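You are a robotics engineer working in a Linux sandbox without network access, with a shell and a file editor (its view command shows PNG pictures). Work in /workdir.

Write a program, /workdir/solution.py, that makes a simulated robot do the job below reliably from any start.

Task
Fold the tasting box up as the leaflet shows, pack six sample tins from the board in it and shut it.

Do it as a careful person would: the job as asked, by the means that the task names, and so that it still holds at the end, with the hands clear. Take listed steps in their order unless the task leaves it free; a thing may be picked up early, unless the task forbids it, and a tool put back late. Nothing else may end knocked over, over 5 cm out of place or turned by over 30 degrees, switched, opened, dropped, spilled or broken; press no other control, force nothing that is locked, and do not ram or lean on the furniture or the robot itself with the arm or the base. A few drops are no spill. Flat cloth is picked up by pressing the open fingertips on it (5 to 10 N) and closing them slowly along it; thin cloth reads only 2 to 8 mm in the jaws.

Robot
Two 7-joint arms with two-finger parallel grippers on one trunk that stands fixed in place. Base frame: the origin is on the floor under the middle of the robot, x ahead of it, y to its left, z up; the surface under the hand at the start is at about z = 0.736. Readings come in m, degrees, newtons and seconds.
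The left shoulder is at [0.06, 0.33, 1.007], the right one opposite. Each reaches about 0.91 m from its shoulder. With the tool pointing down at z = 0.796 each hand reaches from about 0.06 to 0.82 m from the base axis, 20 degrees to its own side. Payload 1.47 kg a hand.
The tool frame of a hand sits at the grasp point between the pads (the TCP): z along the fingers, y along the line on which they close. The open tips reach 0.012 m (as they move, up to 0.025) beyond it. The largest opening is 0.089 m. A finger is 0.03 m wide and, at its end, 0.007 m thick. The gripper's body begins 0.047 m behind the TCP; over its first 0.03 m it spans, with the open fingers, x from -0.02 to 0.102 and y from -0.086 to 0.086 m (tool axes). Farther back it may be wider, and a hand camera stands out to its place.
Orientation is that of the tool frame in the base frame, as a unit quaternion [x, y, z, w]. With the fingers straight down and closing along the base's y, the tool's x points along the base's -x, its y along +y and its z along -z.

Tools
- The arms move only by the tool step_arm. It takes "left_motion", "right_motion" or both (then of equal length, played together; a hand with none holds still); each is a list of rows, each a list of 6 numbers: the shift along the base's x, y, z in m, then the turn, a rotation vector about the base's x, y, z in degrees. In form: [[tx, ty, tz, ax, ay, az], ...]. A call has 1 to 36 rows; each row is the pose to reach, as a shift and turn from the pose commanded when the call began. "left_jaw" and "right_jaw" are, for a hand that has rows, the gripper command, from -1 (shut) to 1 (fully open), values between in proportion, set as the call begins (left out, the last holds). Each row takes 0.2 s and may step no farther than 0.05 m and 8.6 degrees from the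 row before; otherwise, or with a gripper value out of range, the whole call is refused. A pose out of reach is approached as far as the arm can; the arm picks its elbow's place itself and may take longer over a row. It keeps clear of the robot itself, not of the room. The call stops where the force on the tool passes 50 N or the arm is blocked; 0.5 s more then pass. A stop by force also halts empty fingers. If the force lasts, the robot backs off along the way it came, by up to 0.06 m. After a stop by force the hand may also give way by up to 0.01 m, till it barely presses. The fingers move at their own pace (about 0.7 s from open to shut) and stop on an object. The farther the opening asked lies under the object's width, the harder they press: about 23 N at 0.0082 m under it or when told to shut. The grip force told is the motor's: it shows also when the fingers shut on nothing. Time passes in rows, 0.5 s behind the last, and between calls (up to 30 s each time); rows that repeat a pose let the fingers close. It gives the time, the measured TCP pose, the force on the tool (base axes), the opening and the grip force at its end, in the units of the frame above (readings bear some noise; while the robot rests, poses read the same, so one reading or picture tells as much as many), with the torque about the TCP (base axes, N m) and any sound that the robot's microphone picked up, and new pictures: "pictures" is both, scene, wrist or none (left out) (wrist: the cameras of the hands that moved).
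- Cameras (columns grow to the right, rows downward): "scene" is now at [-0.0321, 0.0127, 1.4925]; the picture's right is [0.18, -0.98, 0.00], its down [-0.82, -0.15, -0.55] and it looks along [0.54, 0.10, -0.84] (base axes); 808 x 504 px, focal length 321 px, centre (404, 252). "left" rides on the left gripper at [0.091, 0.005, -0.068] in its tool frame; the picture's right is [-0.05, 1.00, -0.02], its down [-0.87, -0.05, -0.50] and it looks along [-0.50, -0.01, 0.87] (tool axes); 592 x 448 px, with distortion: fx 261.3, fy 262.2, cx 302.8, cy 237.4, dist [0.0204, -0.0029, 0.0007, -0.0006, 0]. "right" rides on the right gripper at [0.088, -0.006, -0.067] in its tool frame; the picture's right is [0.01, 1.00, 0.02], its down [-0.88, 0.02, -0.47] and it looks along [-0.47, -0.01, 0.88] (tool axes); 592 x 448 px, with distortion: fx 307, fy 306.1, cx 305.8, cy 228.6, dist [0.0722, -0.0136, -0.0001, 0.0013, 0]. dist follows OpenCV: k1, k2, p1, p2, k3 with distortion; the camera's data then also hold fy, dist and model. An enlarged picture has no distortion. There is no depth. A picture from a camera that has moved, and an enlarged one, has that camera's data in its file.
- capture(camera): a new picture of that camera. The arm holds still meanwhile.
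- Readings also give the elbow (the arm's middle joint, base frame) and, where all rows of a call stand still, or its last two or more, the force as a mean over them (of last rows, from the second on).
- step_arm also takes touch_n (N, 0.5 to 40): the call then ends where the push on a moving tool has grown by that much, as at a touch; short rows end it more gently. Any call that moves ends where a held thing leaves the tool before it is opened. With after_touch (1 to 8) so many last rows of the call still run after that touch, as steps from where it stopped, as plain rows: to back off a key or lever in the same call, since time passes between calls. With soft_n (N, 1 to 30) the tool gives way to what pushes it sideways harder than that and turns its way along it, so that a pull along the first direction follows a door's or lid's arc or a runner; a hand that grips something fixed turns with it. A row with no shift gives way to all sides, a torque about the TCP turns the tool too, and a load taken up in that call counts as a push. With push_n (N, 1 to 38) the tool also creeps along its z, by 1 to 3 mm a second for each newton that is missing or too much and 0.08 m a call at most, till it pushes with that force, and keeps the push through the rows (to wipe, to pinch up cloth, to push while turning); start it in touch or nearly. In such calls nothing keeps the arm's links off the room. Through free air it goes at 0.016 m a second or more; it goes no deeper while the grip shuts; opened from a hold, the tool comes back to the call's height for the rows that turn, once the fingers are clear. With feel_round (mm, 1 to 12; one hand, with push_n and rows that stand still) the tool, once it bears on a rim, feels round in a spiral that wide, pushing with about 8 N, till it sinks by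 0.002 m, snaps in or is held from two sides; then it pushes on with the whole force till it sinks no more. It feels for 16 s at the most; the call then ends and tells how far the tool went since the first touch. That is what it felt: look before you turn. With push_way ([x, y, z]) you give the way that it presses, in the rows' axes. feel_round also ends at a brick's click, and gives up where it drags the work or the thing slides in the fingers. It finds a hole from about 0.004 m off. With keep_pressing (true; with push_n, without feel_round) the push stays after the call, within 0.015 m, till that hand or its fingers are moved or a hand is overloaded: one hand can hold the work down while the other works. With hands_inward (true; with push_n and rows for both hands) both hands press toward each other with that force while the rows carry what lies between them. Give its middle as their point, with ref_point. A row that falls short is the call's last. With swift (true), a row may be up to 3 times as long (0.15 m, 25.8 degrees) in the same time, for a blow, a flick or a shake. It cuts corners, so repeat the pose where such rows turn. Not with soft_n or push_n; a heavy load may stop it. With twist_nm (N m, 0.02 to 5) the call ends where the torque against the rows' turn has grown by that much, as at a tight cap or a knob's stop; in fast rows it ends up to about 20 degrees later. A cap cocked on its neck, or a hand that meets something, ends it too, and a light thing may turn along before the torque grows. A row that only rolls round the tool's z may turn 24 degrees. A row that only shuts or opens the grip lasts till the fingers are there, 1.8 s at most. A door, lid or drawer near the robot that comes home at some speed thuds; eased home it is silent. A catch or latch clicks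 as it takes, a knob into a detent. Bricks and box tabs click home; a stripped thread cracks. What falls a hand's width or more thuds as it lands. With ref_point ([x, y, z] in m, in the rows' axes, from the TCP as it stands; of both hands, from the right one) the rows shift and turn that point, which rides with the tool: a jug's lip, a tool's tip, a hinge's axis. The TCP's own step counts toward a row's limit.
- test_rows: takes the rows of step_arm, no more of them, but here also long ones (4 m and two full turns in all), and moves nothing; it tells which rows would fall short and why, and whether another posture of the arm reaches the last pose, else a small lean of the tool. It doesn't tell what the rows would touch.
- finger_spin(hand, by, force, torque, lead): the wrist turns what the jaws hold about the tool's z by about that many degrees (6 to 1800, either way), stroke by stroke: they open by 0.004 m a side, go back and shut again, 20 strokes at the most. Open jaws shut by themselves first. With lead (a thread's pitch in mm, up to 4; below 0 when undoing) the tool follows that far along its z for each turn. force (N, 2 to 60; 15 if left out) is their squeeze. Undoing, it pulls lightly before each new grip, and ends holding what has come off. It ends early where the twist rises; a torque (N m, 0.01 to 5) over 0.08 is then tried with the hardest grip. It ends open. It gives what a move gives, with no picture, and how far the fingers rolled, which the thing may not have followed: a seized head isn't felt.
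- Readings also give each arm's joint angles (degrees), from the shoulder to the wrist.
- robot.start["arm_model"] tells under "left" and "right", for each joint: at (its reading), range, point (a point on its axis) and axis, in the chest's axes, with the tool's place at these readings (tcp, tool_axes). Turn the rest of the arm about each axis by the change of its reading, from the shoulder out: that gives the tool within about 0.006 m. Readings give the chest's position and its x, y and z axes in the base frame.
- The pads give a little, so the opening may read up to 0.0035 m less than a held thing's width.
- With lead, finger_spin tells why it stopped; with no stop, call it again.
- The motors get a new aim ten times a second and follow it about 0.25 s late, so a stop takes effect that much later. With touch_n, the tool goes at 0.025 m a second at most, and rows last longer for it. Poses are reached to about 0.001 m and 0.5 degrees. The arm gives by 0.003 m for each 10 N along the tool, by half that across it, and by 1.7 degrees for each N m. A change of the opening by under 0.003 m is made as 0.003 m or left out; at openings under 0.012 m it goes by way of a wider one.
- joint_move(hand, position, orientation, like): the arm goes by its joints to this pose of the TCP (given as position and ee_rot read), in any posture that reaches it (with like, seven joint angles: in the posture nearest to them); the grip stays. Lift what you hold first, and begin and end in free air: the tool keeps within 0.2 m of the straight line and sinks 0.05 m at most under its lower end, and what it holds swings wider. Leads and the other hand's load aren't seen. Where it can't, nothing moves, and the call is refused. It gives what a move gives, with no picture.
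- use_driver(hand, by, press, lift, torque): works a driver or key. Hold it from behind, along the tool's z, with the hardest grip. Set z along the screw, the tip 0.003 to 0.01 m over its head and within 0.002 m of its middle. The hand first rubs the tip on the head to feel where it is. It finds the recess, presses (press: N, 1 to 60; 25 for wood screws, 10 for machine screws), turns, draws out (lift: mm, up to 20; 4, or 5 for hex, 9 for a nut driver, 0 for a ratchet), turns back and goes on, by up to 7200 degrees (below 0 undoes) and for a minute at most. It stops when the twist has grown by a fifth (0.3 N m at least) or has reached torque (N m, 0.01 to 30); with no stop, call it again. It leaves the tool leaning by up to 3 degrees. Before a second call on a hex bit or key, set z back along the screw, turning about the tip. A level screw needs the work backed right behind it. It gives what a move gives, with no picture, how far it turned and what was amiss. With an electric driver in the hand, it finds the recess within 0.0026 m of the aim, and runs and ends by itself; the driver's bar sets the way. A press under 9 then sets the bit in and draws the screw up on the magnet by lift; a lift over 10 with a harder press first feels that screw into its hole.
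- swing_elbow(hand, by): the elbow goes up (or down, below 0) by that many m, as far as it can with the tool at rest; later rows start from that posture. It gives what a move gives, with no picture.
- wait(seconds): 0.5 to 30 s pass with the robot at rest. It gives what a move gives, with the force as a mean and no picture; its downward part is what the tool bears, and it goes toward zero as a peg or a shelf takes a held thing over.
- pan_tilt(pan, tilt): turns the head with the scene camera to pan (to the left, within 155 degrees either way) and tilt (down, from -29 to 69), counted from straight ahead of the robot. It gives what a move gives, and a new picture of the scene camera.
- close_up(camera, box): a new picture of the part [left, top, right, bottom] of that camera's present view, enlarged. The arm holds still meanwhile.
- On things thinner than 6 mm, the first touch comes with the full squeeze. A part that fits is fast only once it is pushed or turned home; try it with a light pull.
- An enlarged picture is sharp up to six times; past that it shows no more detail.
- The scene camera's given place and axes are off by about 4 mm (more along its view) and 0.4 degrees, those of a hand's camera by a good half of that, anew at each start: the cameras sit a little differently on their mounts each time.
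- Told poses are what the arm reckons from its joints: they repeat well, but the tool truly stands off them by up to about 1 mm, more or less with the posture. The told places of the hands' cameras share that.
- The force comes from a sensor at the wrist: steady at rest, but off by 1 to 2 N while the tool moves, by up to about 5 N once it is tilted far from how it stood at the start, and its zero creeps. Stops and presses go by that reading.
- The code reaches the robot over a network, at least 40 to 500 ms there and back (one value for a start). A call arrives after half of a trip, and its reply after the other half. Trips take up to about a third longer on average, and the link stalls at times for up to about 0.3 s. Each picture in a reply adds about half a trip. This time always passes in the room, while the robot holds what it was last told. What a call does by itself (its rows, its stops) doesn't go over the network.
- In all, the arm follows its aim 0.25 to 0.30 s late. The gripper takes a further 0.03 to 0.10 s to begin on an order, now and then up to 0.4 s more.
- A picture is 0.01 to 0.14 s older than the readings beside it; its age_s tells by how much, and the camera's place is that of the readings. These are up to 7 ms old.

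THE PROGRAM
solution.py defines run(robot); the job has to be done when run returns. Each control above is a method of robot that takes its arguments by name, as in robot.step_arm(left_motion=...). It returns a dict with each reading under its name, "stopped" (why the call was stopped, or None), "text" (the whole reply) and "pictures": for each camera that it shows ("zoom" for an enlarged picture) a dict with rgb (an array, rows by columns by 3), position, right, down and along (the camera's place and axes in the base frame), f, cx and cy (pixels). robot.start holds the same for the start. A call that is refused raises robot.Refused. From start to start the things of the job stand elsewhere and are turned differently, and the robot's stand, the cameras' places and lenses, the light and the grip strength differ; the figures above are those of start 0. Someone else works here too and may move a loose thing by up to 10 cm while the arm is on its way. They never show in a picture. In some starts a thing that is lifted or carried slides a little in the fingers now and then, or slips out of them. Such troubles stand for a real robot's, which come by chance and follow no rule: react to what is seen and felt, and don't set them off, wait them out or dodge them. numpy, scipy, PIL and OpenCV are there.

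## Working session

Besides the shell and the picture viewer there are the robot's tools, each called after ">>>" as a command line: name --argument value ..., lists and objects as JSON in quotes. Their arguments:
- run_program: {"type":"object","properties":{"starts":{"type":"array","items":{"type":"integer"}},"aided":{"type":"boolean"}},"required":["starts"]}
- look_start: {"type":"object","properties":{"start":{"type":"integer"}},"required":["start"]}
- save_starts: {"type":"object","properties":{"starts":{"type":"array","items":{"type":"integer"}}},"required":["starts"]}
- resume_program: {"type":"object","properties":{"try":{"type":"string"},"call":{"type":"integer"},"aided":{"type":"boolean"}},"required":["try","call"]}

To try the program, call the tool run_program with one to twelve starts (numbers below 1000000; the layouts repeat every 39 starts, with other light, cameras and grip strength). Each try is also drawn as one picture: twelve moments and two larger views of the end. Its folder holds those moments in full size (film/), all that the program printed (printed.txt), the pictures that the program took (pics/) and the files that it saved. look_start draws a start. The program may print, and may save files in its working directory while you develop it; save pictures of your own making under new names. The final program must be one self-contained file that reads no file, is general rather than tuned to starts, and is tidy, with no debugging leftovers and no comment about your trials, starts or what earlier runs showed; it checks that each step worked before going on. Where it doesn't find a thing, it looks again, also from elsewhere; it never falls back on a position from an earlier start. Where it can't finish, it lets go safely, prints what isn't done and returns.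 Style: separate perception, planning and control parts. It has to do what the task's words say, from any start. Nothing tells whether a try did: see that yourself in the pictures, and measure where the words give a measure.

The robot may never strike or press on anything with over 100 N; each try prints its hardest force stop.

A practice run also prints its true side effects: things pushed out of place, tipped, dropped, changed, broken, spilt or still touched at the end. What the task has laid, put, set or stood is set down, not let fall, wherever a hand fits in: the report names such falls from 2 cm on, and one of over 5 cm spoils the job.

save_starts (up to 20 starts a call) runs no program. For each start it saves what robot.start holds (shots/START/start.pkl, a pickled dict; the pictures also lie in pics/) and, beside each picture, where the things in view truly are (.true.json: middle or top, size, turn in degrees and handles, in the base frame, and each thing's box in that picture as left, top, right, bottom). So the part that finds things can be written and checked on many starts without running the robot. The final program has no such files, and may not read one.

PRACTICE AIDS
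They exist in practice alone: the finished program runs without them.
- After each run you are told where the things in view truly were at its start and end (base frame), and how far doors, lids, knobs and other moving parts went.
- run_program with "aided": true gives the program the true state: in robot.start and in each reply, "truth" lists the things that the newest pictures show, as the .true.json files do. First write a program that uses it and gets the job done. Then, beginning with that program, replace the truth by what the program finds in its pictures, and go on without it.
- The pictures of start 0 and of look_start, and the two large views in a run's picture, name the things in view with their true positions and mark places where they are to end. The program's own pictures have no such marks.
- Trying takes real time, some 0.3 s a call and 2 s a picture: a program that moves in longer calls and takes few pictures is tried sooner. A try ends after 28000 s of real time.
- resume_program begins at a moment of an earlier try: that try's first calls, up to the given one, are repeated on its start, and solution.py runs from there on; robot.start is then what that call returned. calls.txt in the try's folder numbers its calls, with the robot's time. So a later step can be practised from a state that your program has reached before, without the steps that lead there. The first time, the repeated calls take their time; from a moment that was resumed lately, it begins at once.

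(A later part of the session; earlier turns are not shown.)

```bash
cd /workdir && cat src/a_geometry.py src/b_perception.py
```

```text
"""Fold the tasting box, pack six sample tins in it and shut it.

Lengths are in mm and angles in degrees. The box frame has its origin on the table under the
middle of the box's floor, U toward the lid, V to the left of U and Z up.
"""
import re
from collections import namedtuple
from contextlib import suppress
from itertools import product

import cv2
import numpy as np
from scipy import ndimage, optimize
from scipy.spatial.transform import Rotation

# ======================================================================================
# Geometry
# ======================================================================================

U, V, Z = np.eye(3)
Pose = namedtuple("Pose", "p R")


class Failure(Exception):
    """A step of the job did not work."""


def sin(angle):
    return np.sin(np.radians(angle))


def cos(angle):
    return np.cos(np.radians(angle))


def bearing(vector):
    return np.degrees(np.arctan2(vector[1], vector[0]))


def wrap(angle):
    return (angle + 180) % 360 - 180


def unit(vector):
    return np.asarray(vector, float) / np.linalg.norm(vector)


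def apart(a, b):
    """The distance between two points, seen from above."""
    return np.linalg.norm(np.subtract(a[:2], b[:2]))


def rotation(vector):
    return cv2.Rodrigues(np.radians(np.asarray(vector, float)))[0]


def turn(axis, angle):
    return rotation(unit(axis) * angle)


def turn_between(R0, R1):
    return Rotation.from_matrix(R1 @ R0.T).as_rotvec(degrees=True)


def sweep(first, last, step):
    """Evenly spaced values from first to last, at most step apart."""
    return np.linspace(first, last, int(np.ceil(abs(last - first) / step)) + 1)


def attitude(camera, toward=U, lean=0):
    """Fingers down with the hand camera on the given side, the wrist then leant toward a side."""
    x = unit(camera)
    return turn(np.cross(Z, toward), lean) @ np.column_stack([x, np.cross(-Z, x), -Z])


class Frame:
    """An upright frame on the table."""

    def __init__(self, origin, yaw):
        self.origin, self.yaw, self.R = np.array(origin, float), yaw, turn(Z, yaw)

    def world(self, points):
        return self.origin + np.asarray(points, float) @ self.R.T

    def local(self, points):
        return (np.asarray(points, float) - self.origin) @ self.R

    def pose(self, pose):
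        return Pose(self.world(pose.p), self.R @ pose.R)

    def where(self, pose, spot=(0, 0, 0)):
        return self.local(pose.p + pose.R @ np.asarray(spot, float))


OPEN = 89.0


def tip_reach(gap):
    """How far the fingertips stand beyond the tool centre point at this opening."""
    return np.sqrt(55 ** 2 - (gap / 2 - 9) ** 2) - 30


def finger_points(gap):
    """Corner points of both fingers in the tool frame."""
    tip, half = tip_reach(gap), gap / 2
    corners = [(15, half, tip), (15, half + 6, tip), (8, half + 12.7, tip - 8),
               (15, half + 6, tip - 24), (8, half + 12.7, tip - 24)]
    return np.array([(x * a, y * b, z) for x, y, z in corners for a in (1, -1) for b in (1, -1)])


def lowest_spot(R, gap):
    points = finger_points(gap)
    height = (points @ R.T)[:, 2]
    return points[height < height.min() + 0.3].mean(0)


def pad_spot(R, side, gap):
    """The lower edge of the pad of the finger that is on the given side."""
    return np.array([0, np.sign(R[:, 1] @ side) * gap / 2, tip_reach(gap)])


class Flap:
    """A flap that lies flat at first: a point of its crease, the way it points and its length."""

    def __init__(self, u, v, out, length):
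        self.crease, self.out, self.length = np.array([u, v, CARD / 2]), out, length

    def ray(self, angle):
        return self.out * cos(angle) + Z * sin(angle)


CARD = 3.0
SIDES = {1: "left", -1: "right"}
Panel = namedtuple("Panel", "parent axis outline")


def mirrored(*half):
    return [*half, *[(u, -v) for u, v in reversed(half)]]


def cut_blank():
    """The panels of the flat blank, parents first. Each outline begins on the panel's crease."""
    panels = {
        "floor": (None, U, mirrored((-69, 86.5), (69, 86.5))),
        "front wall": ("floor", -U, mirrored((-69, 87.5), (-117.3, 87.5))),
        "rim": ("front wall", -U, mirrored((-117.3, 85), (-123.6, 85))),
        "inner wall": ("rim", -U, mirrored((-123.6, 84), (-169, 80.5))),
        "back wall": ("floor", U, mirrored((69, 87.5), (117.3, 87.5))),
        "lid": ("back wall", U, mirrored((117.3, 82.3), (246.3, 82.3))),
        "tuck": ("lid", U, mirrored((245, 77.5), (286, 66))),
    }
    for sign, side in SIDES.items():
        pieces = {
            "side": ("floor", sign * V, [(-65.5, 86.5), (-65.5, 134.7), (65.5, 134.7), (65.5, 86.5)]),
            "front ear": (f"{side} side", -U, [(-65.5, 89), (-65.5, 132.5), (-104, 132.5), (-124.7, 122), (-124.7, 89)]),
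            "back ear": (f"{side} side", U, [(65.5, 89), (65.5, 132.5), (102.5, 132.5), (122, 122), (122, 89)]),
            "tab": ("inner wall", -U, [(-168.5, 32), (-172, 33), (-172, 62), (-168.5, 63)]),
            "wing": ("lid", sign * V, [(123.5, 82.3), (135, 100), (149, 112), (167, 121.7), (224.5, 121.7), (239, 82.3)]),
        }
        for name, (parent, out, outline) in pieces.items():
            panels[f"{side} {name}"] = (parent, out, [(u, sign * v) for u, v in outline])
    return {name: Panel(parent, np.cross(out, Z), np.array([(u, v, CARD / 2) for u, v in outline]))
            for name, (parent, out, outline) in panels.items()}


PANELS = cut_blank()


FRONT_STATES = {state: dict(zip(("front wall", "rim", "inner wall"), angles)) for state, angles in {
    "flat": (0, 0, 0), "creased": (41, 6, 15), "curled": (51, 52, 66), "down": (90, 90, 90)}.items()}
LID_STATES = {state: dict(zip(("back wall", "lid"), angles)) for state, angles in {
    "flat": (0, 0), "lifted": (24, 0), "raised": (43, 0), "sprung": (50, 40), "ajar": (85, 70), "shut": (88, 92)}.items()}


class Box(Frame):
    """Where the box is, how far each panel is folded against its parent, and which panels can still swing."""

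    def __init__(self, origin, yaw, folds=None, loose=()):
        super().__init__(origin, yaw)
        self.folds, self.loose = folds or dict.fromkeys(PANELS, 0.0), sorted(loose)

    def at(self, origin, yaw):
        return Box(origin, yaw, self.folds, self.loose)

    def moved(self, x, y, yaw):
        return self.at(self.origin + (x, y, 0), self.yaw + yaw)

    def bent(self, folds):
        return Box(self.origin, self.yaw, {**self.folds, **folds}, {*self.loose, *folds})

    def squared(self, names):
        return Box(self.origin, self.yaw, {**self.folds, **dict.fromkeys(names, 90.0)}, set(self.loose) - set(names))

    @property
    def level(self):
        return self.origin[2]

    @property
    def has_tray(self):
        return self.folds["inner wall"] > 80

    def holds(self, point):
        return (np.abs(self.local(point)[:2]) < (66, 85)).all()

    def panel_poses(self):
        """For each panel, the motion that takes it from the flat blank to its place in the room."""
        poses = {None: Pose(self.origin, self.R)}
        for name, panel in PANELS.items():
            parent, crease = poses[panel.parent], panel.outline[0]
            R = parent.R @ rotation(panel.axis * self.folds[name])
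            poses[name] = Pose(parent.p + (parent.R - R) @ crease, R)
        return [poses[name] for name in PANELS]

    def slabs(self):
        """The corners of each panel, on both of its faces."""
        return [p + np.vstack([panel.outline - Z * CARD / 2, panel.outline + Z * CARD / 2]) @ R.T
                for panel, (p, R) in zip(PANELS.values(), self.panel_poses())]


# ======================================================================================
# Perception
# ======================================================================================

def lookup(image, places):
    """The image's values at (column, row) places, NaN outside of it."""
    flat = places.reshape(len(places), -1, 2).astype(np.float32)
    values = cv2.remap(image.astype(np.float32), flat, None, cv2.INTER_LINEAR, borderValue=np.nan)
    return values.reshape(places.shape[:-1])


def shadow(points, eye, level):
    """Where the rays from the eye through the points meet a level plane."""
    rays = points - eye
    return eye[:2] + rays[..., :2] * (level - eye[2]) / np.minimum(rays[..., 2:], -1e-3)


class Grid:
    """A rectangle of the table, cut into square cells."""

    def __init__(self, low, high, cell):
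        self.low, self.cell = np.array(low, float), cell
        self.points = np.stack(np.meshgrid(*[np.arange(a, b, cell) for a, b in zip(low, high)]), -1)

    def at(self, image, points):
        return lookup(image, (points[..., :2] - self.low) / self.cell)

    def cover(self, shapes):
        """Marks the cells under the convex hulls of the given sets of points."""
        mask = np.zeros(self.points.shape[:2], np.uint8)
        for points in shapes:
            places = np.clip((points[:, :2] - self.low) / self.cell, -2e4, 2e4) * 16
            cv2.fillConvexPoly(mask, cv2.convexHull(places.round().astype(np.int32)), 1, shift=4)
        return mask


TABLE = Grid((120, -520), (1080, 960), 4)


class View:
    """A picture and its camera. mount is the camera's error of place and turn, in its own axes."""

    def __init__(self, picture, mount, hiders=()):
        self.picture, self.mount, self.hiders = picture, mount, hiders
        red, green, blue = np.log(cv2.GaussianBlur(picture["rgb"].astype(np.float32), (0, 0), 0.8) + 4).transpose(2, 0, 1)
        self.warmth, self.light, self.white = red - blue, green, np.minimum(np.minimum(red, green), blue)

    def camera(self, mount=None):
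        mount = self.mount if mount is None else mount
        R = np.column_stack([self.picture[axis] for axis in ("right", "down", "along")])
        return Pose(np.array(self.picture["position"]) * 1000 + R @ mount[:3], R @ rotation(mount[3:]))

    def project(self, points):
        lens, (eye, R) = self.picture, self.camera()
        x, y, depth = np.moveaxis((points - eye) @ R, -1, 0)
        x, y = (np.clip(a / np.maximum(depth, 1), -1.6, 1.6) for a in (x, y))
        k1, k2, p1, p2, k3 = np.zeros(5) if lens.get("dist") is None else lens["dist"]
        r = x * x + y * y
        radial = 1 + r * (k1 + r * (k2 + r * k3))
        x, y = x * radial + 2 * p1 * x * y + p2 * (r + 2 * x * x), y * radial + 2 * p2 * x * y + p1 * (r + 2 * y * y)
        return np.stack([lens["cx"] + lens["f"] * x, lens["cy"] + (lens.get("fy") or lens["f"]) * y], -1) - 0.5

    def at(self, image, points, level):
        """The image's values at (x, y) points of a level plane."""
        return lookup(image, self.project(np.insert(points.astype(float), 2, level, -1)))

    def cover(self, grid, solids, level):
        """Marks the cells that lie behind the given solids."""
        eye = self.camera().p
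        return grid.cover([shadow(points, eye, level) for points in solids])


class Table:
    """A map of the table top, which is known by its even grey."""

    def __init__(self, view, level):
        self.view, self.level, self.clear = view, level, None
        warmth, light = (view.at(image, TABLE.points, level) for image in (view.warmth, view.light))
        slope = sum(ndimage.gaussian_gradient_magnitude(image, 0.8) for image in (warmth, light))
        labels, count = ndimage.label(ndimage.binary_opening(slope < 0.035, iterations=2))
        x, y = np.moveaxis(TABLE.points, -1, 0)
        middle = (labels > 0) & (np.abs(x - 560) < 180) & (np.abs(y - 250) < 450)
        middle &= warmth < np.percentile(warmth[middle], 15) + 0.1
        index = np.arange(count + 1)
        colours = np.transpose([ndimage.mean(np.nan_to_num(image), labels, index) for image in (warmth, light)])
        self.grey, self.light = colours[np.bincount(labels[middle]).argmax()]
        alike = (np.abs(colours - (self.grey, self.light)) < (0.08, 0.28)).all(1) & np.isin(index, labels[middle])
        self.bare = ndimage.binary_dilation(alike[labels], iterations=2)
        self.top = TABLE.cover([TABLE.points[self.bare]]) > 0
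        self.inside = signed_distance(self.top)

    def mark_obstacles(self, box):
        """Everything on the table but the box is to be kept clear of."""
        own = ndimage.binary_dilation(self.view.cover(TABLE, box.slabs(), self.level), iterations=3)
        self.clear = signed_distance(~ndimage.binary_opening(self.top & ~self.bare & ~own, iterations=4))


def signed_distance(mask):
    return (ndimage.distance_transform_edt(mask) - ndimage.distance_transform_edt(~mask)) * TABLE.cell


class Outline:
    """What a picture tells of the box: brown card against the grey table, seen on the table's plane."""

    CONTRAST = 0.5

    def __init__(self, view, grid, level, table):
        self.view, self.grid, self.level, self.eye = view, grid, level, view.camera().p
        warmth = view.at(view.warmth, grid.points, level)
        self.seen = np.isfinite(warmth) & (view.cover(grid, view.hiders, level) == 0)
        self.seen &= TABLE.at(table.inside, grid.points) > 0
        if table.clear is not None:
            self.seen &= TABLE.at(table.clear, grid.points) > 3
        if self.seen.sum() < 500:
            raise Failure("the box is out of sight")
        warmth -= np.percentile(warmth[self.seen], 20)
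        card = np.interp(warmth / self.CONTRAST, [0.25, 0.65, 1.7, 2.1], [-1, 1, 1, 0])
        self.card = np.where(self.seen, card, 0).astype(np.float32)

    def cover(self, box):
        return self.view.cover(self.grid, box.slabs(), self.level)

    def score(self, box):
        """The area of card that this box would explain, less the bare table that it would hide."""
        return float(self.card[self.cover(box) > 0].sum()) * self.grid.cell ** 2

    def search(self, box):
        """The best place and turn anywhere on the grid for a box that is folded like this one."""
        half, best = 320, (-np.inf, box)
        patch = Grid(box.origin[:2] - half, box.origin[:2] + half + 1, self.grid.cell)
        card = np.pad(self.card, half // self.grid.cell)
        for yaw in range(-120, 240, 4):
            shape = self.view.cover(patch, box.at(box.origin, yaw).slabs(), self.level)
            fringe = cv2.dilate(shape, np.ones((11, 11))) - shape
            pattern = (shape / shape.sum() - 0.7 * fringe / fringe.sum()).astype(np.float32)
            _, score, _, (column, row) = cv2.minMaxLoc(cv2.matchTemplate(card, pattern, cv2.TM_CCORR))
            if score > best[0]:
                best = score, box.at([*self.grid.points[row, column], self.level], yaw)
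        return best[1]

    def edges(self, box, reach):
        """Points of the box's outline, and where the picture has an edge within reach of each."""
        panel, spots = EDGE_PANELS, EDGE_SPOTS
        low, high, ahead, middle = (shadow(place(box, panel, spots[:, k]), self.eye, self.level) for k in range(4))
        along = (ahead - high) / (np.linalg.norm(ahead - high, axis=1, keepdims=True) + 1e-9)
        normal = along[:, ::-1] * (1, -1)
        normal *= np.sign(((low + high - 2 * middle) * normal).sum(1, keepdims=True))
        upper = ((high - low) * normal).sum(1, keepdims=True) > 0
        point, spots = np.where(upper, high, low), np.where(upper, spots[:, 1], spots[:, 0])

        def probe(image, offsets):
            return self.grid.at(image, point[:, None] + normal[:, None] * np.array(offsets)[:, None])

        keep = (probe(self.cover(box), (2.5, 5, 8)) < 0.5).all(1) & (probe(self.seen, (-5, 0, 5)) > 0.5).all(1)
        if keep.sum() < 20:
            raise Failure("too little of the box is in sight")
        panel, spots, point, normal, along = (a[keep] for a in (panel, spots, point, normal, along))
        blur = max(0.8, 1.3 * np.linalg.norm(box.origin - self.eye) / self.view.picture["f"])
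        offsets = np.arange(-reach - 3 * blur, reach + 3 * blur, blur / 4)
        line = point[:, None] + normal[:, None] * offsets[:, None]
        profile = np.mean([self.view.at(self.view.warmth, line + k * along[:, None], self.level) for k in (-1.5, 0, 1.5)], 0)
        fall = -ndimage.gaussian_filter1d(profile / self.CONTRAST, 4, order=1, mode="nearest") * 4
        fall = np.where(np.abs(offsets) <= reach + blur, np.nan_to_num(fall), 0)
        near = np.abs(offsets - offsets[fall.argmax(1), None]) < 2 * blur
        peak = np.maximum(fall - 0.7 * fall.max(1, keepdims=True), 0) * near
        found = point + normal * (peak @ offsets / (peak.sum(1) + 1e-9))[:, None]
        rays = (np.insert(found, 2, self.level, 1) - self.eye) @ self.view.camera().R
        return Edges(self.view, panel, spots, normal, rays, fall.max(1) > 0.1)

    def fit(self, box, span, play):
        """The box adjusted to the edges within a span of its outline, and the share of these that are then within the play."""
        doubt = np.array([span / 10, span / 10, span / 20] + [3] * len(box.loose))

        def varied(change):
            return box.moved(*change[:3]).bent({name: box.folds[name] + c for name, c in zip(box.loose, change[3:])})

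        change = np.zeros(len(doubt))
        for reach in np.geomspace(span, play + 0.5, 3):
            edges = self.edges(varied(change), reach)
            change = robust_fit(lambda c: edges.misses(varied(c)), change, doubt, reach / np.array([2, 3, 5, 5]))
        return varied(change), np.mean(edges.found & (np.abs(edges.misses(varied(change))) < play))


class Edges(namedtuple("Edges", "view panel spots normal rays found")):
    """Spots of the box's panels, each with the ray on which a camera saw the edge there."""

    FRINGE = 0.4

    def misses(self, box, mount=None):
        (eye, R), level = self.view.camera(mount), box.level
        miss = shadow(eye + self.rays @ R.T, eye, level) - shadow(place(box, self.panel, self.spots), eye, level)
        return ((miss * self.normal).sum(1) - self.FRINGE) * self.found


def edge_samples():
    """Spots along all panel edges: on the lower face, on the upper one, a step ahead, and the panel's middle."""
    panels, spots = [], []
    for index, (_, _, outline) in enumerate(PANELS.values()):
        for a, b in zip(outline, np.roll(outline, -1, 0)):
            count = int(np.linalg.norm(b - a) / 6)
            for k in range(count):
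                spot, half = a + (b - a) * (k + 0.5) / count, Z * CARD / 2
                panels.append(index)
                spots.append([spot - half, spot + half, spot + half + unit(b - a), outline.mean(0)])
    return np.array(panels), np.array(spots)


EDGE_PANELS, EDGE_SPOTS = edge_samples()


def place(box, panel, spots):
    """Where spots of the flat blank, each on its panel, are in the room."""
    p, R = (np.array(part)[panel] for part in zip(*box.panel_poses()))
    return p + np.einsum("nij,nj->ni", R, spots)


def robust_fit(misses, values, doubt, scales):
    """The values, each held near 0 by its doubt, that miss least. Misses far beyond the scale hardly pull."""
    for scale in scales:
        now = misses(values)
        slopes = np.array([(misses(values + step) - now) / 0.01 for step in 0.01 * np.eye(len(values))])
        pulls = slopes / (1 + (now / scale) ** 2)
        values = values - np.linalg.solve(pulls @ slopes.T + np.diag(doubt ** -2), pulls @ now + values / doubt ** 2)
    return values


TIN_HEIGHT, BOARD_HEIGHT = 21, 10


def find_rings(view, low, high, level):
    """The middles of the tins' lids on a level plane. A lid has a white ring round its coloured label."""
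    grid = Grid(low, high, 1)
    white = view.at(view.white, grid.points, level)
    white[view.cover(grid, view.hiders, level) > 0] = np.nan
    white = cv2.GaussianBlur(white, (0, 0), 0.8)

    def around(radius):
        shifts = [np.float32([[1, 0, -radius * cos(a)], [0, 1, -radius * sin(a)]]) for a in range(0, 360, 20)]
        return np.array([cv2.warpAffine(white, shift, white.shape[::-1], borderValue=np.nan) for shift in shifts])

    sure, strength = np.zeros((2, *white.shape))
    for radius in (15, 16.5, 18):
        rim = around(radius)
        inward, outward = (np.clip(np.nan_to_num(rim - around(radius + d)), -0.1, 0.5) for d in (-4, 4.5))
        sure = np.maximum(sure, (inward > 0.1).mean(0) * ((outward > 0.05).mean(0) > 0.2))
        strength = np.maximum(strength, (inward + outward).mean(0))
    strength = cv2.GaussianBlur(strength, (0, 0), 1)
    return list(grid.points[(sure > 0.7) & (strength > 0.2) & (strength == ndimage.maximum_filter(strength, 41))])


class Eyes:
    """Takes the pictures and finds the table, the box and the tins in them."""

    def __init__(self, robot, hiders):
        self.robot, self.hiders = robot, hiders
        self.mounts = {camera: np.zeros(6) for camera in ("scene", "left", "right")}
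        self.table, self.play = None, 6

    def view(self, camera):
        picture = self.robot.capture(camera=camera)["pictures"][camera]
        return View(picture, self.mounts[camera], self.hiders() if camera == "scene" else ())

    def zoom(self, points, margin=30):
        """An enlarged picture of the part of the scene that holds the points."""
        wide = self.table.view
        size = np.array(wide.warmth.shape[::-1])
        places = wide.project(np.vstack([points + margin * way for way in (U, -U, V, -V)]))
        half = size / 2 * np.clip((np.ptp(places, axis=0) / size).max(), 1 / 6, 1)
        middle = np.clip((places.min(0) + places.max(0)) / 2, half, size - half)
        reply = self.robot.close_up(camera="scene", box=[int(a) for a in (*(middle - half), *(middle + half))])
        return View(reply["pictures"]["zoom"], self.mounts["scene"], self.hiders())

    def outline(self, box, view=None):
        corners = np.vstack(box.slabs() + Box(box.origin, box.yaw).slabs())
        view = view or self.zoom(corners)
        ground = shadow(corners, view.camera().p, box.level)
        return Outline(view, Grid(ground.min(0) - 40, ground.max(0) + 40, 1.5), box.level, self.table)

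    def survey(self, box):
        """Map the table and find the box anywhere on it. Its big flaps may have sprung to another state."""
        self.table = Table(self.view("scene"), box.level)
        wide, best, found = Outline(self.table.view, TABLE, box.level, self.table), 0.45, None
        states = [folds for folds in (*FRONT_STATES.values(), *LID_STATES.values()) if folds.keys() & box.loose]
        for folds in ({}, *states):
            with suppress(Failure):
                rough = wide.search(box.bent(folds))
                fitted, agreement = self.outline(rough).fit(rough, 12, self.play)
                if agreement > best:
                    best, found = agreement + 0.1, fitted
            if best > 0.8:
                break
        if found is None:
            raise Failure("the box was not found")
        self.table.mark_obstacles(found)
        return found

    def track(self, box, span):
        """Where the box is now, or None if it has moved by more than the span. Behind an arm it is taken to stay."""
        try:
            found, agreement = self.outline(box).fit(box, span, self.play)
        except Failure:
            return box
        return found if agreement > 0.55 and np.linalg.norm(found.origin - box.origin) < span + self.play else None

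    def best_fold(self, box, choices):
        """The box with the choice of folds that suits the picture best; among like ones, the nearest to its own."""
        outline = self.outline(box)
        return box.bent(max(choices, key=lambda folds: outline.score(box.bent(folds))
                            - 3 * max(abs(angle - box.folds[name]) for name, angle in folds.items())))

    def calibrate(self, box, views):
        """Find the cameras' errors, and with them the blank's true place, from several views of it."""
        mounts = list(self.mounts.values())
        rows = [next(k for k, mount in enumerate(mounts) if mount is view.mount) for view in views]
        doubt = np.array([[30, 30, 3, 1, 1, 1], [4, 4, 8, 0.4, 0.4, 0.4], *[[2.2, 2.2, 3.3, 0.22, 0.22, 0.22]] * 2])

        def misses(values):
            (x, y, yaw, *fringe), *errors = values.reshape(4, 6)
            return np.concatenate([seen.misses(box.moved(x, y, yaw), errors[k]) - fringe[k] * seen.found
                                   for seen, k in zip(edges, rows)])

        found, values = box, np.concatenate([np.zeros(6), *mounts])
        for reach in (32, 16, 8, 5):
            edges = [self.outline(found, view).edges(found, reach) for view in views]
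            values = robust_fit(misses, values, doubt.ravel() / 3, reach / np.array([1, 2, 3, 5, 5]))
            change, *errors = values.reshape(4, 6)
            for mount, error in zip(mounts, errors):
                mount[:] = error
            found = box.moved(*change[:3])
            self.table = Table(self.table.view, box.level)
            self.table.mark_obstacles(found)
        if min(np.mean(seen.found & (np.abs(seen.misses(found)) < 2.5)) for seen in edges) < 0.5:
            raise Failure("the cameras do not agree on the blank's place")
        self.play = 2.5
        return found

    def tins(self, box, middle, half, view=None):
        """Where tins stand within a rectangle: the middles of their bottoms."""
        level, low, high = box.level + BOARD_HEIGHT + TIN_HEIGHT, middle[:2] - half, middle[:2] + half
        view = view or self.zoom(np.array([(x, y, level) for x in (low[0], high[0]) for y in (low[1], high[1])]), 0)
        tins = []
        for ring in find_rings(view, low, high, level):
            if not TABLE.at(self.table.inside, ring[None]) > 0:
                continue
            on_table, in_box, on_board = (
                np.append(shadow(np.append(ring, level), view.camera().p, box.level + height + TIN_HEIGHT), box.level + height)
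                for height in (0, CARD, BOARD_HEIGHT))
            circle = on_board[:2] + 42 * np.array([(cos(a), sin(a)) for a in range(0, 360, 10)])
            wood = np.mean(view.at(view.warmth, circle, on_board[2]) > self.table.grey + 0.5) > 0.25
            tins.append(in_box if box.holds(in_box) else on_board if wood else on_table)
        return tins
```

```bash
cd /workdir && cat src/c_planning.py src/c_ways.py
```

```text
# ======================================================================================
# Planning: where the box is to lie
# ======================================================================================

SHOULDERS = {1: np.array([60, 330, 1007.0]), -1: np.array([60, -330, 1007.0])}
WRIST_REACH = 700
WRIST_NEAREST_X = 235

Needs = namedtuple("Needs", "left_wrist right_wrist clear supported")


def border(*corners):
    """Closely spaced points round a polygon."""
    corners = np.array(corners, float)
    return np.vstack([np.linspace(a, b, int(np.linalg.norm(b - a) / 25) + 1, endpoint=False)
                      for a, b in zip(corners, np.roll(corners, -1, 0))])


BLANK_RIM = border(*mirrored((-172, 82), (-124, 134), (224, 122), (286, 66)))
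TRAY_RIM = border(*mirrored((-71, 88), (123, 88), (150, 122), (224, 122), (286, 66)))

TRAY_WORK = Needs(left_wrist=mirrored((12, 198), (215, 120)),
                  right_wrist=[(-52, 10), *mirrored((-165, 125), (-230, 120))],
                  clear=np.vstack([BLANK_RIM, BLANK_RIM / 2, border((-197, -20), (-197, 50)), border((-40, -180), (110, -180))]),
                  supported=[(12, 145), (-185, 35), (200, 60)])
LID_WORK = Needs(left_wrist=mirrored((197, 185), (350, 25)),
                 right_wrist=mirrored((31, 40)),
                 clear=np.vstack([TRAY_RIM, TRAY_RIM / 2, border((-95, -45), (-95, 25)), border((150, -170), (300, -170))]),
                 supported=[(197, 132), (-60, 75), (300, 25)])


def spread(poses, points):
    """Points of the box frame for each of many (x, y, yaw) poses of the box."""
    places = (poses[:, :2] @ (1, 1j))[:, None] + np.exp(1j * np.radians(poses[:, 2:])) * (np.asarray(points) @ (1, 1j))
    return np.stack([places.real, places.imag], -1)


def reach_margin(wrists, side):
    spare = WRIST_REACH - np.linalg.norm(wrists - SHOULDERS[side][:2], axis=-1)
    return np.minimum(spare, wrists[..., 0] - WRIST_NEAREST_X)


def margins(poses, needs, table):
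    """For each pose of the box, the least room to spare while the work is done there."""
    return np.nan_to_num(np.hstack([reach_margin(spread(poses, needs.left_wrist), 1),
                                    reach_margin(spread(poses, needs.right_wrist), -1),
                                    TABLE.at(table.clear, spread(poses, needs.clear)),
                                    TABLE.at(table.inside, spread(poses, needs.supported))]), nan=-999).min(1)


def better_place(box, needs, table, slack):
    """The (x, y, yaw) to which the box should go for the work, or None if that gains no more than the slack."""
    poses = np.vstack([[*box.origin[:2], box.yaw], np.mgrid[380:640:6, 0:420:6, 55:101:5].reshape(3, -1).T])
    margin = np.concatenate([margins(part, needs, table) for part in np.array_split(poses, 8)])
    merit = np.minimum(margin, 25) - 0.2 * np.abs(poses[:, 2] - 85) - 0.01 * np.linalg.norm(poses[:, :2] - (480, 130), axis=1)
    best = merit[1:].argmax() + 1
    if margin[best] < -25:
        raise Failure("there is no room to work on the box")
    return None if 52 < box.yaw < 103 and margin[0] > min(margin[best], 18) - slack else poses[best]


class Grip(namedtuple("Grip", "side spot may_lean")):
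    """Where a hand takes hold to slide the box."""

    def lean(self, distance):
        """How far the hand leans toward its shoulder at this distance from it: for reach, yet with the wrist bent."""
        return np.interp(distance, [230, 780], [-18, 33]) * self.may_lean


DRAG_SPOTS = {-1: {"floor": (0, 0), "inner wall": (-138, 0), "left front ear": (-90, 104), "right front ear": (-90, -104)},
              1: {"tuck": (258, 0), "left wing": (195, 95), "right wing": (195, -95), "left back ear": (88, 104)}}

Slide = namedtuple("Slide", "grips frames cost")


def distance_to_arm(points, wrists, side):
    arm, points = wrists - SHOULDERS[side][:2], points - SHOULDERS[side][:2]
    share = np.clip((points * arm).sum(1) / (arm * arm).sum(1), 0, 1)
    return np.linalg.norm(points - share[:, None] * arm, axis=1)


def plan_slide(box, goal, grips, table):
    """How the box gets to the goal clear of other things, with the grips in reach and the arms apart."""
    start = np.array([*box.origin[:2], box.yaw])
    rim = TRAY_RIM if box.has_tray else BLANK_RIM

    def poses(detour):
        corners = [start, start + (*detour[:2], 0), goal + (*detour[2:], 0), goal]
        return np.vstack([np.linspace(a, b, count + 1)[1:] for a, b, count in zip(corners, corners[1:], (3, 20, 3))])

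    def cost(detour):
        path, wrists = poses(detour), {}
        outline = spread(path, rim)
        spare = [TABLE.at(table.clear, outline).min(1) - 25, TABLE.at(table.inside, outline).min(1) + 50,
                 outline[..., 0].min(1) - 190]
        for grip in grips:
            tip = spread(path, [grip.spot])[:, 0]
            away = tip - SHOULDERS[grip.side][:2]
            distance = np.linalg.norm(away, axis=1, keepdims=True)
            wrists[grip.side] = tip - 272 * sin(grip.lean(distance)) * away / distance
            spare += [2 * (reach_margin(wrists[grip.side], grip.side) - 15), 2 * (TABLE.at(table.inside, tip) - 40)]
        spare += [distance_to_arm(wrists[-side], wrists[side], side) - 180 for side in wrists if -side in wrists]
        return (np.minimum(np.nan_to_num(spare, nan=-200), 0) ** 2).sum() + 0.02 * detour @ detour

    detour = np.zeros(4)
    if np.linalg.norm((goal - start) * (1, 1, 4)) > 60:
        detour = optimize.minimize(cost, detour, method="Powell", options={"direc": 20 * np.eye(4), "xtol": 0.05, "ftol": 0.01}).x
    path = np.vstack([start, poses(detour)])
    gone = np.append(0, np.linalg.norm(np.diff(path, axis=0) * (1, 1, 4), axis=1).cumsum())
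    path = np.transpose([np.interp(sweep(0, gone[-1], 16), gone, values) for values in path.T])
    return Slide(grips, [Frame((x, y, box.level), yaw) for x, y, yaw in path], cost(detour))


def plan_drag(box, goal, table):
    """A slide with both hands on panels that lie flat. Small panels far apart turn the blank best."""
    flat = [name for name, slab in zip(PANELS, box.slabs()) if slab[:, 2].max() < box.level + 8]
    choices = [[Grip(side, spot, True) for name, spot in DRAG_SPOTS[side].items() if name in flat] for side in (-1, 1)]
    return min((plan_slide(box, goal, grips, table) for grips in product(*choices)),
               key=lambda slide: slide.cost - 10 * np.linalg.norm(np.subtract(*[grip.spot for grip in slide.grips])))


# ======================================================================================
# Planning: the hands' ways, in the box frame
# ======================================================================================

SHUT_TIP = np.array([0, 0, tip_reach(0)])
EDGE_GAP, HOOK_GAP, ROLL_GAP, LOCK_GAP, STRADDLE_GAP = 58, 34, 52, 40, 70
FRONT_V = 10
FRONT_WALL, BACK_WALL = Flap(-69, FRONT_V, -U, 48.3), Flap(69, 0, U, 48.3)
LID_LENGTH = 127.7
WALL_SPOTS = np.insert(border(*mirrored((-78, 100), (78, 100))), 2, 0, 1)
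SLOTS = [np.array([u, v, CARD]) for u in (29, -25) for v in (-51, 51, 0)]


def placed(point, R, spot=SHUT_TIP):
    """The tool pose with attitude R that puts a spot of the tool on a point."""
    return Pose(np.asarray(point, float) - R @ spot, R)


def raised(pose, height):
    return Pose(pose.p + height * Z, pose.R)


def against(point, way, R, off=0):
    """Shut fingers that push the given way on the card at a point of its middle plane."""
    reach = ((finger_points(0) - SHUT_TIP) @ R.T @ way).max()
    return placed(point - way * (reach + CARD / 2 + off), R)


def standby_pose(box, side):
    return placed(np.array((40, 340, 130) if side > 0 else (20, -260, 130)) @ box.R, attitude(-V))


def hold_pose(side, u, v, lean):
    """Shut fingers on the flat card, with the hand leant toward its own end of the box."""
    R = attitude(V if v > 0 else -V, side * U, lean)
    return placed((u, v, CARD), R, lowest_spot(R, 0))


def drag_pose(frame, grip):
    """Shut fingers on the flat card, with the hand leant toward its shoulder."""
    point = np.array([*grip.spot, CARD])
    away = (point - frame.local(SHOULDERS[grip.side])) * (1, 1, 0)
    R = attitude(away, -away, grip.lean(np.linalg.norm(away)))
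    return placed(point, R, lowest_spot(R, 0))


def pinch_pose(v):
    """The fingers on both sides of the finished front wall."""
    return placed((-66, v, 16), attitude(-V))


def hook_attitude(flap, lean):
    return attitude(U if abs(flap.out @ V) > 0.5 else -V, flap.out, lean)


def edge_pose(flap, angle, depth, height):
    """The outer finger's pad pressed on a flap's cut edge, its tip this high over the table at angle 0.

    The arm gives far more across than upward, so the depth is taken almost level.
    """
    R = hook_attitude(flap, 4)
    point = flap.crease + flap.length * flap.ray(angle) - depth * flap.ray(angle / 3) + (height - 1) * flap.ray(angle + 90)
    return placed(point, R, pad_spot(R, flap.out, EDGE_GAP))


def push_pose(flap, angle, lean, depth=0):
    """The outer finger's pad behind a raised flap, reaching a little way past its edge."""
    R = hook_attitude(flap, lean)
    point = (flap.crease + (flap.length - depth) * flap.ray(angle) + CARD / 2 * flap.ray(angle - 90)
             - 10 * flap.ray(max(angle, 90 - lean)))
    return placed(point, R, pad_spot(R, flap.out, HOOK_GAP))


def rest_angle(peak):
    """Where a crease springs back to."""
    return 0.57 * (peak - 13)


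def bend_way(flap, peak):
    """Down behind a flap that was lifted and let go, staying clear of the table, and over with it to the peak."""
    low = np.degrees(np.arcsin(13.6 / flap.length))
    catch = [(40, -18), (low + 8, -12), (low, -8), (low, -3), (low, 1), (low + 2, 3)]
    return ([push_pose(flap, angle, 16, depth) for angle, depth in catch]
            + [push_pose(flap, a, np.interp(a, [20, 50, 120], [16, 8, 4]), np.interp(a, [50, 90], [4, 0]))
               for a in sweep(low + 7, peak, 8)])


def ease_way(flap, peak):
    """Back with the flap from its peak, and off it."""
    end = rest_angle(peak) - 14
    return [push_pose(flap, a, 4, np.interp(a, [end, end + 40], [-14, 0])) for a in sweep(peak - 15, end, 18)]


def ear_pose(sign, end, angle):
    """Shut fingers behind an ear. They push low down, or the side would tilt and jam the ear on the floor."""
    crease = np.array([65.5 * end, 86.5 * sign, 11 if end > 0 else 14])
    ray, way = (end * U * cos(a) - sign * V * sin(a) for a in (angle, angle + 90))
    return against(crease + 45 * ray, way, attitude(U, end * U, 15 if end > 0 else 27))


def nudge_way(sign):
    """Shut fingers set a side exactly upright."""
    steps = [(108, 64), (108, 34), (98, 34), (92, 34), (88, 34), (84.5, 34), (84.5, 34), (84.5, 34), (98, 34)]
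    R = attitude(U, (10 if sign > 0 else -2) * V - 30 * U, 31)
    return [against(np.array([-35, sign * v, z]), -sign * V, R) for v, z in steps]


def front_up_way():
    """Behind the lifted front flap, up with all of it to crease the front wall, and back."""
    flap = Flap(-69, FRONT_V, -U, 98)
    steps = [(26, 10, -7), (16, 18, -17), (8.8, 18, -12), (8.8, 18, -4), (8.8, 18, 1), (9.5, 18, 4),
             *[(a, np.interp(a, [20, 60, 90], [18, 6, 14]), 5) for a in sweep(11, 104, 6)]]
    back = [*[(a, np.interp(a, [60, 90], [0, 14]), 3) for a in sweep(92, 45, 12)], (45, 0, -18)]
    return [push_pose(flap, *step) for step in steps], [push_pose(flap, *step) for step in back]


def inner_pad_pose(u, z, lean, gap):
    R = attitude(-V, -U, lean)
    return placed((u, FRONT_V, z), R, pad_spot(R, U, gap))


def roll_pose(wall, bend, lean):
    """The inner finger's pad on the end of the inner wall, which is bent against the front wall."""
    flap, R = FRONT_WALL, attitude(-V, -U, lean)
    spot, points = pad_spot(R, U, ROLL_GAP), finger_points(ROLL_GAP)
    finger = (points[points[:, 1] * spot[1] > 0] - spot) @ R.T
    slope = max(wall + bend, 90 - lean)
    way = flap.ray(slope + 90)
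    edge = flap.crease + flap.length * flap.ray(wall) + 6.3 * flap.ray(wall + bend / 2) + 45 * flap.ray(wall + bend)
    overlap = np.interp(wall + bend, [70, 110], [18, 12])
    return placed(edge - overlap * flap.ray(slope) - way * ((finger @ way).max() - 1), R, spot)


def roll_ways():
    """Raise the front wall by the end of the inner wall, then curl that over it."""
    return ([roll_pose(a, np.interp(a, [40, 60], [18, 35]), np.interp(a, [30, 85], [15, 42])) for a in sweep(30, 90, 7)],
            [roll_pose(90, bend, 42) for bend in sweep(42, 70, 8)],
            [roll_pose(90, bend, np.interp(bend, [70, 110], [42, 20])) for bend in sweep(76, 110, 8)])


def reroll_ways():
    """The outer finger raises a front wall whose inner wall is already curled over."""
    return [inner_pad_pose(u, z, 42, ROLL_GAP) for u, z in ((-85, 62), (-55, 65), (-34, 67))], roll_ways()[-1]


def wing_pose(angle):
    """The fingers on both sides of the lid's left wing, with the back wall raised by the angle."""
    swing = turn(-V, angle)
    return placed(BACK_WALL.crease + swing @ ((178, 79.5, 21) - BACK_WALL.crease), swing @ turn(U, 4) @ attitude(-U, U, 49))


def lid_end(wall, lid):
    return BACK_WALL.crease + BACK_WALL.length * BACK_WALL.ray(wall) + LID_LENGTH * BACK_WALL.ray(wall + lid)


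def lid_pose(wall, lid, along, lean=45, off=0):
    """Shut fingers on the outside of the lid, this far along it."""
    slope = max(wall + lid, 90 - lean)
    point = lid_end(wall, lid) - (LID_LENGTH - along) * BACK_WALL.ray(slope)
    return against(point, BACK_WALL.ray(slope + 90), attitude(-V, U, lean), off)


def lid_up_way(last):
    """From beyond the lid's end in under it, and up with it till the back wall stands at the last angle."""
    return ([lid_pose(20, 0, 127, off=25), lid_pose(13, 0, 127, off=15)]
            + [lid_pose(a, np.interp(a, [25, 45], [0, 9]), 105) for a in sweep(13, last, 7)])


def straddle_pose(lid, off=0):
    """One finger behind the back wall, so that the box cannot slide off, and one on the lid."""
    lean = np.interp(lid, [58, 90], [40, 25])
    R, u = attitude(-V, U, lean), 70.5 + off - STRADDLE_GAP * cos(lean)
    return placed((u, 0, 49.8 + ((69 - u) * cos(lid) + CARD / 2) / sin(lid)), R, pad_spot(R, -U, STRADDLE_GAP))


def front_tip_pose(u, z):
    """Shut fingers, slanting in from the front, with their lower corner at this place."""
    R = attitude(-V, -U, 47)
    return placed((u, 0, z), R, lowest_spot(R, 0))


def tuck_pose(lid, tuck):
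    """Shut fingers on the face of the lid's front flap, above the front wall."""
    R, hinge = attitude(-V, -U, 45), lid_end(90, lid)
    ray, way = BACK_WALL.ray(90 + lid + tuck), BACK_WALL.ray(180 + lid + tuck)
    points = finger_points(0)
    return placed(hinge + min(30, hinge[2] - 64) * ray - CARD / 2 * way, R, points[(points @ R.T @ way).argmax()] * (0, 1, 1))


def tin_pose(bottom, R):
    return placed(bottom + 5.5 * Z, R, np.array([0, 0, tip_reach(38)]))


def free_slot(box, tins):
    """The first place in the box that no tin is near."""
    return max(SLOTS, key=lambda slot: min([42] + [apart(tin, box.world(slot)) for tin in tins]))


def tin_attitude(tin, others):
    """The hand's attitude, in the room, that keeps the open fingers farthest from other things."""
    def room(yaw):
        fingers = [tin + turn(Z, yaw) @ (x, y, 0) for x in (-12, 12) for y in (-34, 34)]
        return min([40] + [apart(finger, other) for finger in fingers for other in others])

    return attitude(turn(Z, max(range(-90, 90, 10), key=lambda yaw: room(yaw) - 0.02 * abs(yaw + 45))) @ U)
```

```bash
cd /workdir && cat src/d_control.py; cat dev/spy.py dev/build.sh
```

```text
# ======================================================================================
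# Control: the arms
# ======================================================================================

OUT_OF_REACH = "the pose is out of reach"


class Arm:
    """One arm's readings and the pose it was last sent to."""

    PARKS = {1: (540, 520, 1045), -1: (570, -380, 1045)}
    POSTURE = np.array([-20, 10, 5, 90, 0, 85, 0])

    def __init__(self, rig, side):
        self.rig, self.name, self.side = rig, SIDES[side], side
        self.aim, self.shutting = self.pose, False

    def _read(self, key):
        return np.array(self.rig.state[f"{self.name}_{key}"], float)

    @property
    def pose(self):
        return Pose(self._read("position") * 1000, Rotation.from_quat(self._read("ee_rot")).as_matrix())

    @property
    def force(self):
        return self._read("ft_force")

    @property
    def gap(self):
        return float(self._read("finger_gap")) * 1000

    @property
    def laden(self):
        """Whether the fingers were shut on something as thick as a tin."""
        return self.shutting and self.gap > 15

    @property
    def joints(self):
        return self._read("joint angles")

    @property
    def twisted(self):
        """Whether the shoulder or the wrist has flipped over, which leaves it little range."""
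        return self.joints[1] < 0 and abs(self.joints[0]) > 115 or abs(self.joints[4]) > 100

    def wrist(self, pose):
        return pose.p - 247 * pose.R[:, 2] - SHOULDERS[self.side]

    def solids(self):
        """Convex solids that hold the hand and the forearm."""
        def block(xs, half_width, zs):
            return np.array([(x, y, z) for x in xs for y in (-half_width, half_width) for z in zs])

        (p, R), gap = self.pose, self.gap
        hand = [np.vstack([block((-21, 21), gap / 2 + 19, (-20, 30)), block((-24, 24), 58 + 0.41 * gap, (-25, -50))]),
                block((-64, 45), 72, (-45, -160)), block((40, 122), 35, (-50, -130)), block((-70, 70), 70, (-160, -310))]
        joint = block((-75, 75), 75, (-60, 60))
        return [p + part @ R.T for part in hand] + [np.vstack([joint + p - 247 * R[:, 2], joint + self._read("elbow") * 1000])]

    def shifted(self, shift):
        return Pose(self.aim.p + shift, self.aim.R)

    def go(self, *way, gap=None, **options):
        return self.rig.move({self: way}, {} if gap is None else {self: gap}, **options)

    def rise(self, height, **options):
        """Straight up into free air, where the measured pose is the commanded one."""
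        if self.aim.p[2] < height - 1:
            self.go(self.shifted(Z * (height - self.aim.p[2])), **options)
            self.aim = self.pose

    def swing(self, goal):
        """Poses to the goal that turn the hand the way round which its last joint allows."""
        def split(R):
            axis = np.cross(-Z, R[:, 2])
            size = np.linalg.norm(axis)
            tilt = axis / max(size, 1e-9) * np.arctan2(size, -R[2, 2])
            return tilt, bearing(Rotation.from_rotvec(-tilt).apply(R[:, 0]))

        (tilt0, yaw0), (tilt1, yaw1) = split(self.aim.R), split(goal.R)
        roll = self.joints[6] * self.side - (bearing(self.wrist(goal)) - bearing(self.wrist(self.aim)))
        change = wrap(yaw1 - yaw0 + roll) - roll
        return [Pose(self.aim.p + (goal.p - self.aim.p) * k,
                     Rotation.from_rotvec(tilt0 + (tilt1 - tilt0) * k).as_matrix()
                     @ turn(Z, yaw0 + change * k) @ attitude(U))
                for k in np.linspace(0, 1, int(abs(change) / 20) + 2)[1:]]

    def fly(self, goal, gap):
        stop = self.go(*self.swing(goal), gap=gap, step=60, angle=21, swift=True)
        self.aim = self.pose
        if stop not in (None, OUT_OF_REACH):
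            raise Failure(f"the {self.name} hand met something on its way")
        return stop

    def park(self, height):
        """Out of the scene camera's view, where the joints can also be sorted out with little motion."""
        goal = Pose(np.array(self.PARKS[self.side], float), attitude(U))
        if np.linalg.norm(goal.p - self.aim.p) > 10:
            self.rise(height)
            self.fly(goal, 0)
        for swivel in (0, 15, -15, 30):
            if np.abs(self.joints - self.POSTURE).max() > 70:
                with suppress(self.rig.robot.Refused):
                    like = self.POSTURE + swivel * np.array([-1, 0, 1, 0, 0, 0, 0])
                    self.rig.take(self.rig.robot.joint_move(hand=self.name, position=(goal.p / 1000).tolist(), like=like.tolist(),
                                                            orientation=Rotation.from_matrix(goal.R).as_quat().tolist()))
                    self.aim = self.pose

    def travel(self, goal, height, gap=None):
        """Up to a safe height and across to above the goal; again from its parking place if the arm arrives twisted."""
        above = Pose(np.append(goal.p[:2], max(height, goal.p[2])), goal.R)
        self.rise(height)
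        if self.fly(above, gap) or self.twisted:
            self.park(height + 60)
            if self.fly(above, gap):
                raise Failure(f"the {self.name} hand cannot reach its place")


class Rig:
    """Both arms: turns ways through poses into rows."""

    ROWS = 36

    def __init__(self, robot):
        self.robot, self.state, self.clicks = robot, robot.start, 0
        self.left, self.right = Arm(self, 1), Arm(self, -1)
        self.arms = (self.left, self.right)

    def other(self, arm):
        return self.right if arm is self.left else self.left

    def solids(self):
        return self.left.solids() + self.right.solids()

    def take(self, reply):
        self.state = reply
        self.clicks += sum(line.count("click") for line in reply["text"].splitlines() if "heard" in line)

    def wait(self, seconds):
        self.take(self.robot.wait(seconds=seconds))

    def _rows(self, ways, step, angle):
        rows, last = {arm: [] for arm in ways}, [arm.aim for arm in ways]
        for poses in zip(*ways.values()):
            legs = [(b.p - a.p, turn_between(a.R, b.R)) for a, b in zip(last, poses)]
            size = max(max(np.linalg.norm(d) / step, np.linalg.norm(w) / angle) for d, w in legs)
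            for k in np.linspace(0, 1, max(1, int(np.ceil(size - 1e-6))) + 1)[1:]:
                for arm, a, (d, w) in zip(ways, last, legs):
                    rows[arm].append(Pose(a.p + d * k, rotation(w * k) @ a.R))
            last = poses
        return rows

    def move(self, ways, gaps=None, step=40, angle=8, laden=False, patience=6, **options):
        """Move the given arms together, each through its list of poses. Gives what stopped them, if anything."""
        rows, jaws = self._rows(ways, step, angle), {}
        for arm, gap in (gaps or {}).items():
            jaws[f"{arm.name}_jaw"], arm.shutting = float(np.clip(gap / OPEN * 2 - 1, -1, 1)), gap == 0
        motions = {f"{arm.name}_motion": [[*((q.p - arm.aim.p) / 1000).tolist(), *turn_between(arm.aim.R, q.R).tolist()]
                                          for q in poses[:self.ROWS]] for arm, poses in rows.items()}
        self.take(self.robot.step_arm(**motions, **jaws, **options))
        stop, short = self.state["stopped"], re.search(r"out of reach.*?row (\d+)", self.state["text"])
        for arm, poses in rows.items():
            arm.aim = arm.pose if stop or short else poses[:self.ROWS][-1]
        # Card that was only leaning on both fingers also stops a call when it comes free.
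        freed = stop and not laden and re.search(r"row (\d+).*held thing left", stop)
        if stop and not freed:
            return stop
        done = min(int(freed[1]), len(poses) - 1) if freed else int(short[1]) if short else self.ROWS
        if done >= len(poses) or not patience:
            return OUT_OF_REACH if short else stop
        return self.move({arm: poses[done:] for arm, poses in rows.items()}, None, step, angle, laden, patience - 1, **options)




# ---------------- dev only
import pickle,time,traceback
np.set_printoptions(suppress=True,precision=1,linewidth=170)
SHORT={'left side':'Ls','right side':'Rs','left front ear':'Lfe','right front ear':'Rfe','left back ear':'Lbe','right back ear':'Rbe','front wall':'fw','wall top':'top','inner wall':'in','back wall':'bw','lid':'lid','left lid wing':'Lw','right lid wing':'Rw','lid flap':'tuck'}
def fmt(a): return '['+' '.join('%.1f'%x for x in a)+']'
class Spy:
    def __init__(s,robot):
        s._r=robot; s.truth={}; s.shown={}; s.clock=0; s.Refused=robot.Refused; s.n=FIRST; s.job=None; s.f=open('log.txt','w')
        s.start=robot.start
        if 'left_position' not in s.start: s.start=robot.wait(seconds=0.5); s.n+=1
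        s._take(s.start); globals()['SPY']=s
    def _take(s,r):
        s.clock=r.get('clock',s.clock)
        for t in r.get('truth') or []: s.truth[t['name'].replace('tasting box ','')]=t
        return r
    def __getattr__(s,name):
        f=getattr(s._r,name)
        def g(**k):
            r=s._take(f(**k)); s.n+=1
            if name=='joint_move': log('JOINT MOVE',k['hand'],r[k['hand']+'_joint angles'])
            if name in('step_arm','wait'):
                extra=[l for l in r['text'].split('\n') if not l.startswith(('left_','right_','clock','chest','head','left joints','right joints','stops so far'))]
                out=[]
                for n in('left','right'):
                    if n+'_motion' in k or (name=='wait' and s.job.holding) or np.abs(np.subtract(r[n+'_position'],s.shown.get(n,r[n+'_position']))).max()>0.0015:
                        s.shown[n]=r[n+'_position']
                        b=s.job.box; R=Rotation.from_quat(r[n+'_ee_rot']).as_matrix(); gap=r[n+'_finger_gap']*1000
                        out.append('%s%s F%s g%.0f'%(n[0].upper(),fmt(b.local(np.array(r[n+'_position'])*1000+R[:,2]*tip_reach(gap))),fmt(np.array(r[n+'_ft_force'])@b.R),gap))
                log(' ',*out,('> '+' | '.join(extra)[:200]) if extra else '')
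            return r
        return g
def log(*a):
    ch=''
    for n,t in SPY.truth.items():
        if 'now' in t and abs(t['now']-SPY.shown.get(n,0))>0.7: SPY.shown[n]=t['now']; ch+=' %s=%.0f'%(SHORT.get(n,n),t['now'])
    print('%d %.0fs'%(SPY.n,SPY.clock),*a,ch,file=SPY.f,flush=True)
def err(b):
    t=SPY.truth.get('tasting box')
    return '' if not t or b is None else 'err'+fmt([*(b.origin-np.array([*t['centre'][:2],t['foot_top_z'][0]])*1000),wrap(b.yaw-t['yaw']-90)])
def spy_on(cls,name,after):
    f=getattr(cls,name)
    def g(s,*a,**k):
        r=f(s,*a,**k); after(s,r,*a); return r
    setattr(cls,name,g)
FITS=[]
def note_fit(s,r,box,*a):
    log('  fit',fmt([*r[0].origin[:2],r[0].yaw]),'q%.2f'%r[1],err(r[0]))
    FITS.append(dict(n=SPY.n,box=(box.origin,box.yaw,box.folds,box.loose),mount=s.view.mount.copy(),hiders=s.view.hiders,pos=s.view.picture['position'],cx=s.view.picture['cx']))
    pickle.dump(FITS,open('fits.pkl','wb'))
spy_on(Outline,'fit',note_fit)
spy_on(Eyes,'best_fold',lambda s,r,box,c:log('  angle',{n:r.folds[n] for n in list(c)[0]}))
spy_on(Eyes,'calibrate',lambda s,r,*a:log('  calib',err(r),*[fmt(m*[1,1,1,10,10,10]) for m in s.mounts.values()]))
spy_on(Eyes,'tins',lambda s,r,box,*a:log('  tins',*[fmt(box.local(t)) for t in r]))
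import builtins
def print(*a,**k):
    builtins.print(*a,**k)
    if 'file' not in k: log('SAY',*a)
def run(robot):
    spy=Spy(robot); job=spy.job=Job(spy)
    steps=[s for p in job.steps().values() for s in p]; first=0
    if STATE:
        first,o,yaw,folds,loose,mounts,hold=STATE; job.box=Box(o,yaw,{**job.box.folds,**folds},loose); job.gaze=job.GAZES[0]
        for m,v in zip(job.eyes.mounts.values(),mounts): m[:]=v
        if hold: job.holding=(getattr(job,hold[0]),*hold[1:])
        job.eyes.table=Table(job.eyes.view('scene'),job.box.level)
    if 'tweak' in globals(): tweak(job)
    try:
        for i,step in list(enumerate(steps))[first:LAST]:
            b=job.box; h=job.holding
            print(repr((SPY.n,(i,b.origin.round(2).tolist(),round(float(b.yaw),2),{k:round(float(v),1) for k,v in b.folds.items() if v},b.loose,[m.round(3).tolist() for m in job.eyes.mounts.values()],h and (h[0].name,*h[1:])))),file=open('states.txt','a'),flush=True)
            log('STEP',i,step[1].__name__,*[a for a in step[2:] if isinstance(a,int)])
            if RETRY or i<2: job.attempt(*step)
            else: step[1](*step[2:])
        print('done')
    except Exception as e:
        log('FAIL',traceback.format_exc()); print('FAIL',i,repr(e))
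    log('END'); print(' '.join('%s=%.0f'%(SHORT.get(n,n),t['now']) for n,t in spy.truth.items() if 'now' in t))
    job.eyes.outline(job.box)
DATA=[]
def note_move(s,r,ways,*a):
    for arm in ways:
        if not r: DATA.append(dict(n=SPY.n,side=arm.side,aim=tuple(arm.aim),pose=tuple(arm.pose),F=arm.force,T=arm._read('wrist_torque'),q=arm._read('joint angles'),elbow=arm._read('elbow'),gap=arm.gap))
    pickle.dump(DATA,open('moves.pkl','wb'))
spy_on(Rig,'move',note_move)
#!/bin/bash
# build.sh [last step] [retry 0/1] [run dir, first step]   |  build.sh final
cd /workdir; cat src/a_geometry.py src/b_perception.py src/c_planning.py src/c_ways.py src/d_control.py src/e_job.py > solution.py; cp solution.py dev/full.py
if [ "$1" != final ]; then
  st="(0,None)"; [ -n "$3" ] && st=$(grep "^([0-9]*, ($4," runs/$3/states.txt | tail -1) && echo "resume $(ls -d runs/$3) at call $(echo $st | cut -d, -f1 | tr -d '(')"
  echo -e "\n\nLAST=${1:-99}; RETRY=${2:-0}; FIRST,STATE=$st" >> solution.py; cat dev/spy.py >> solution.py
fi
cp solution.py bak/$(date +%d_%H%M%S).py; python3 -m py_compile solution.py || echo SYNTAX ERROR; date
```

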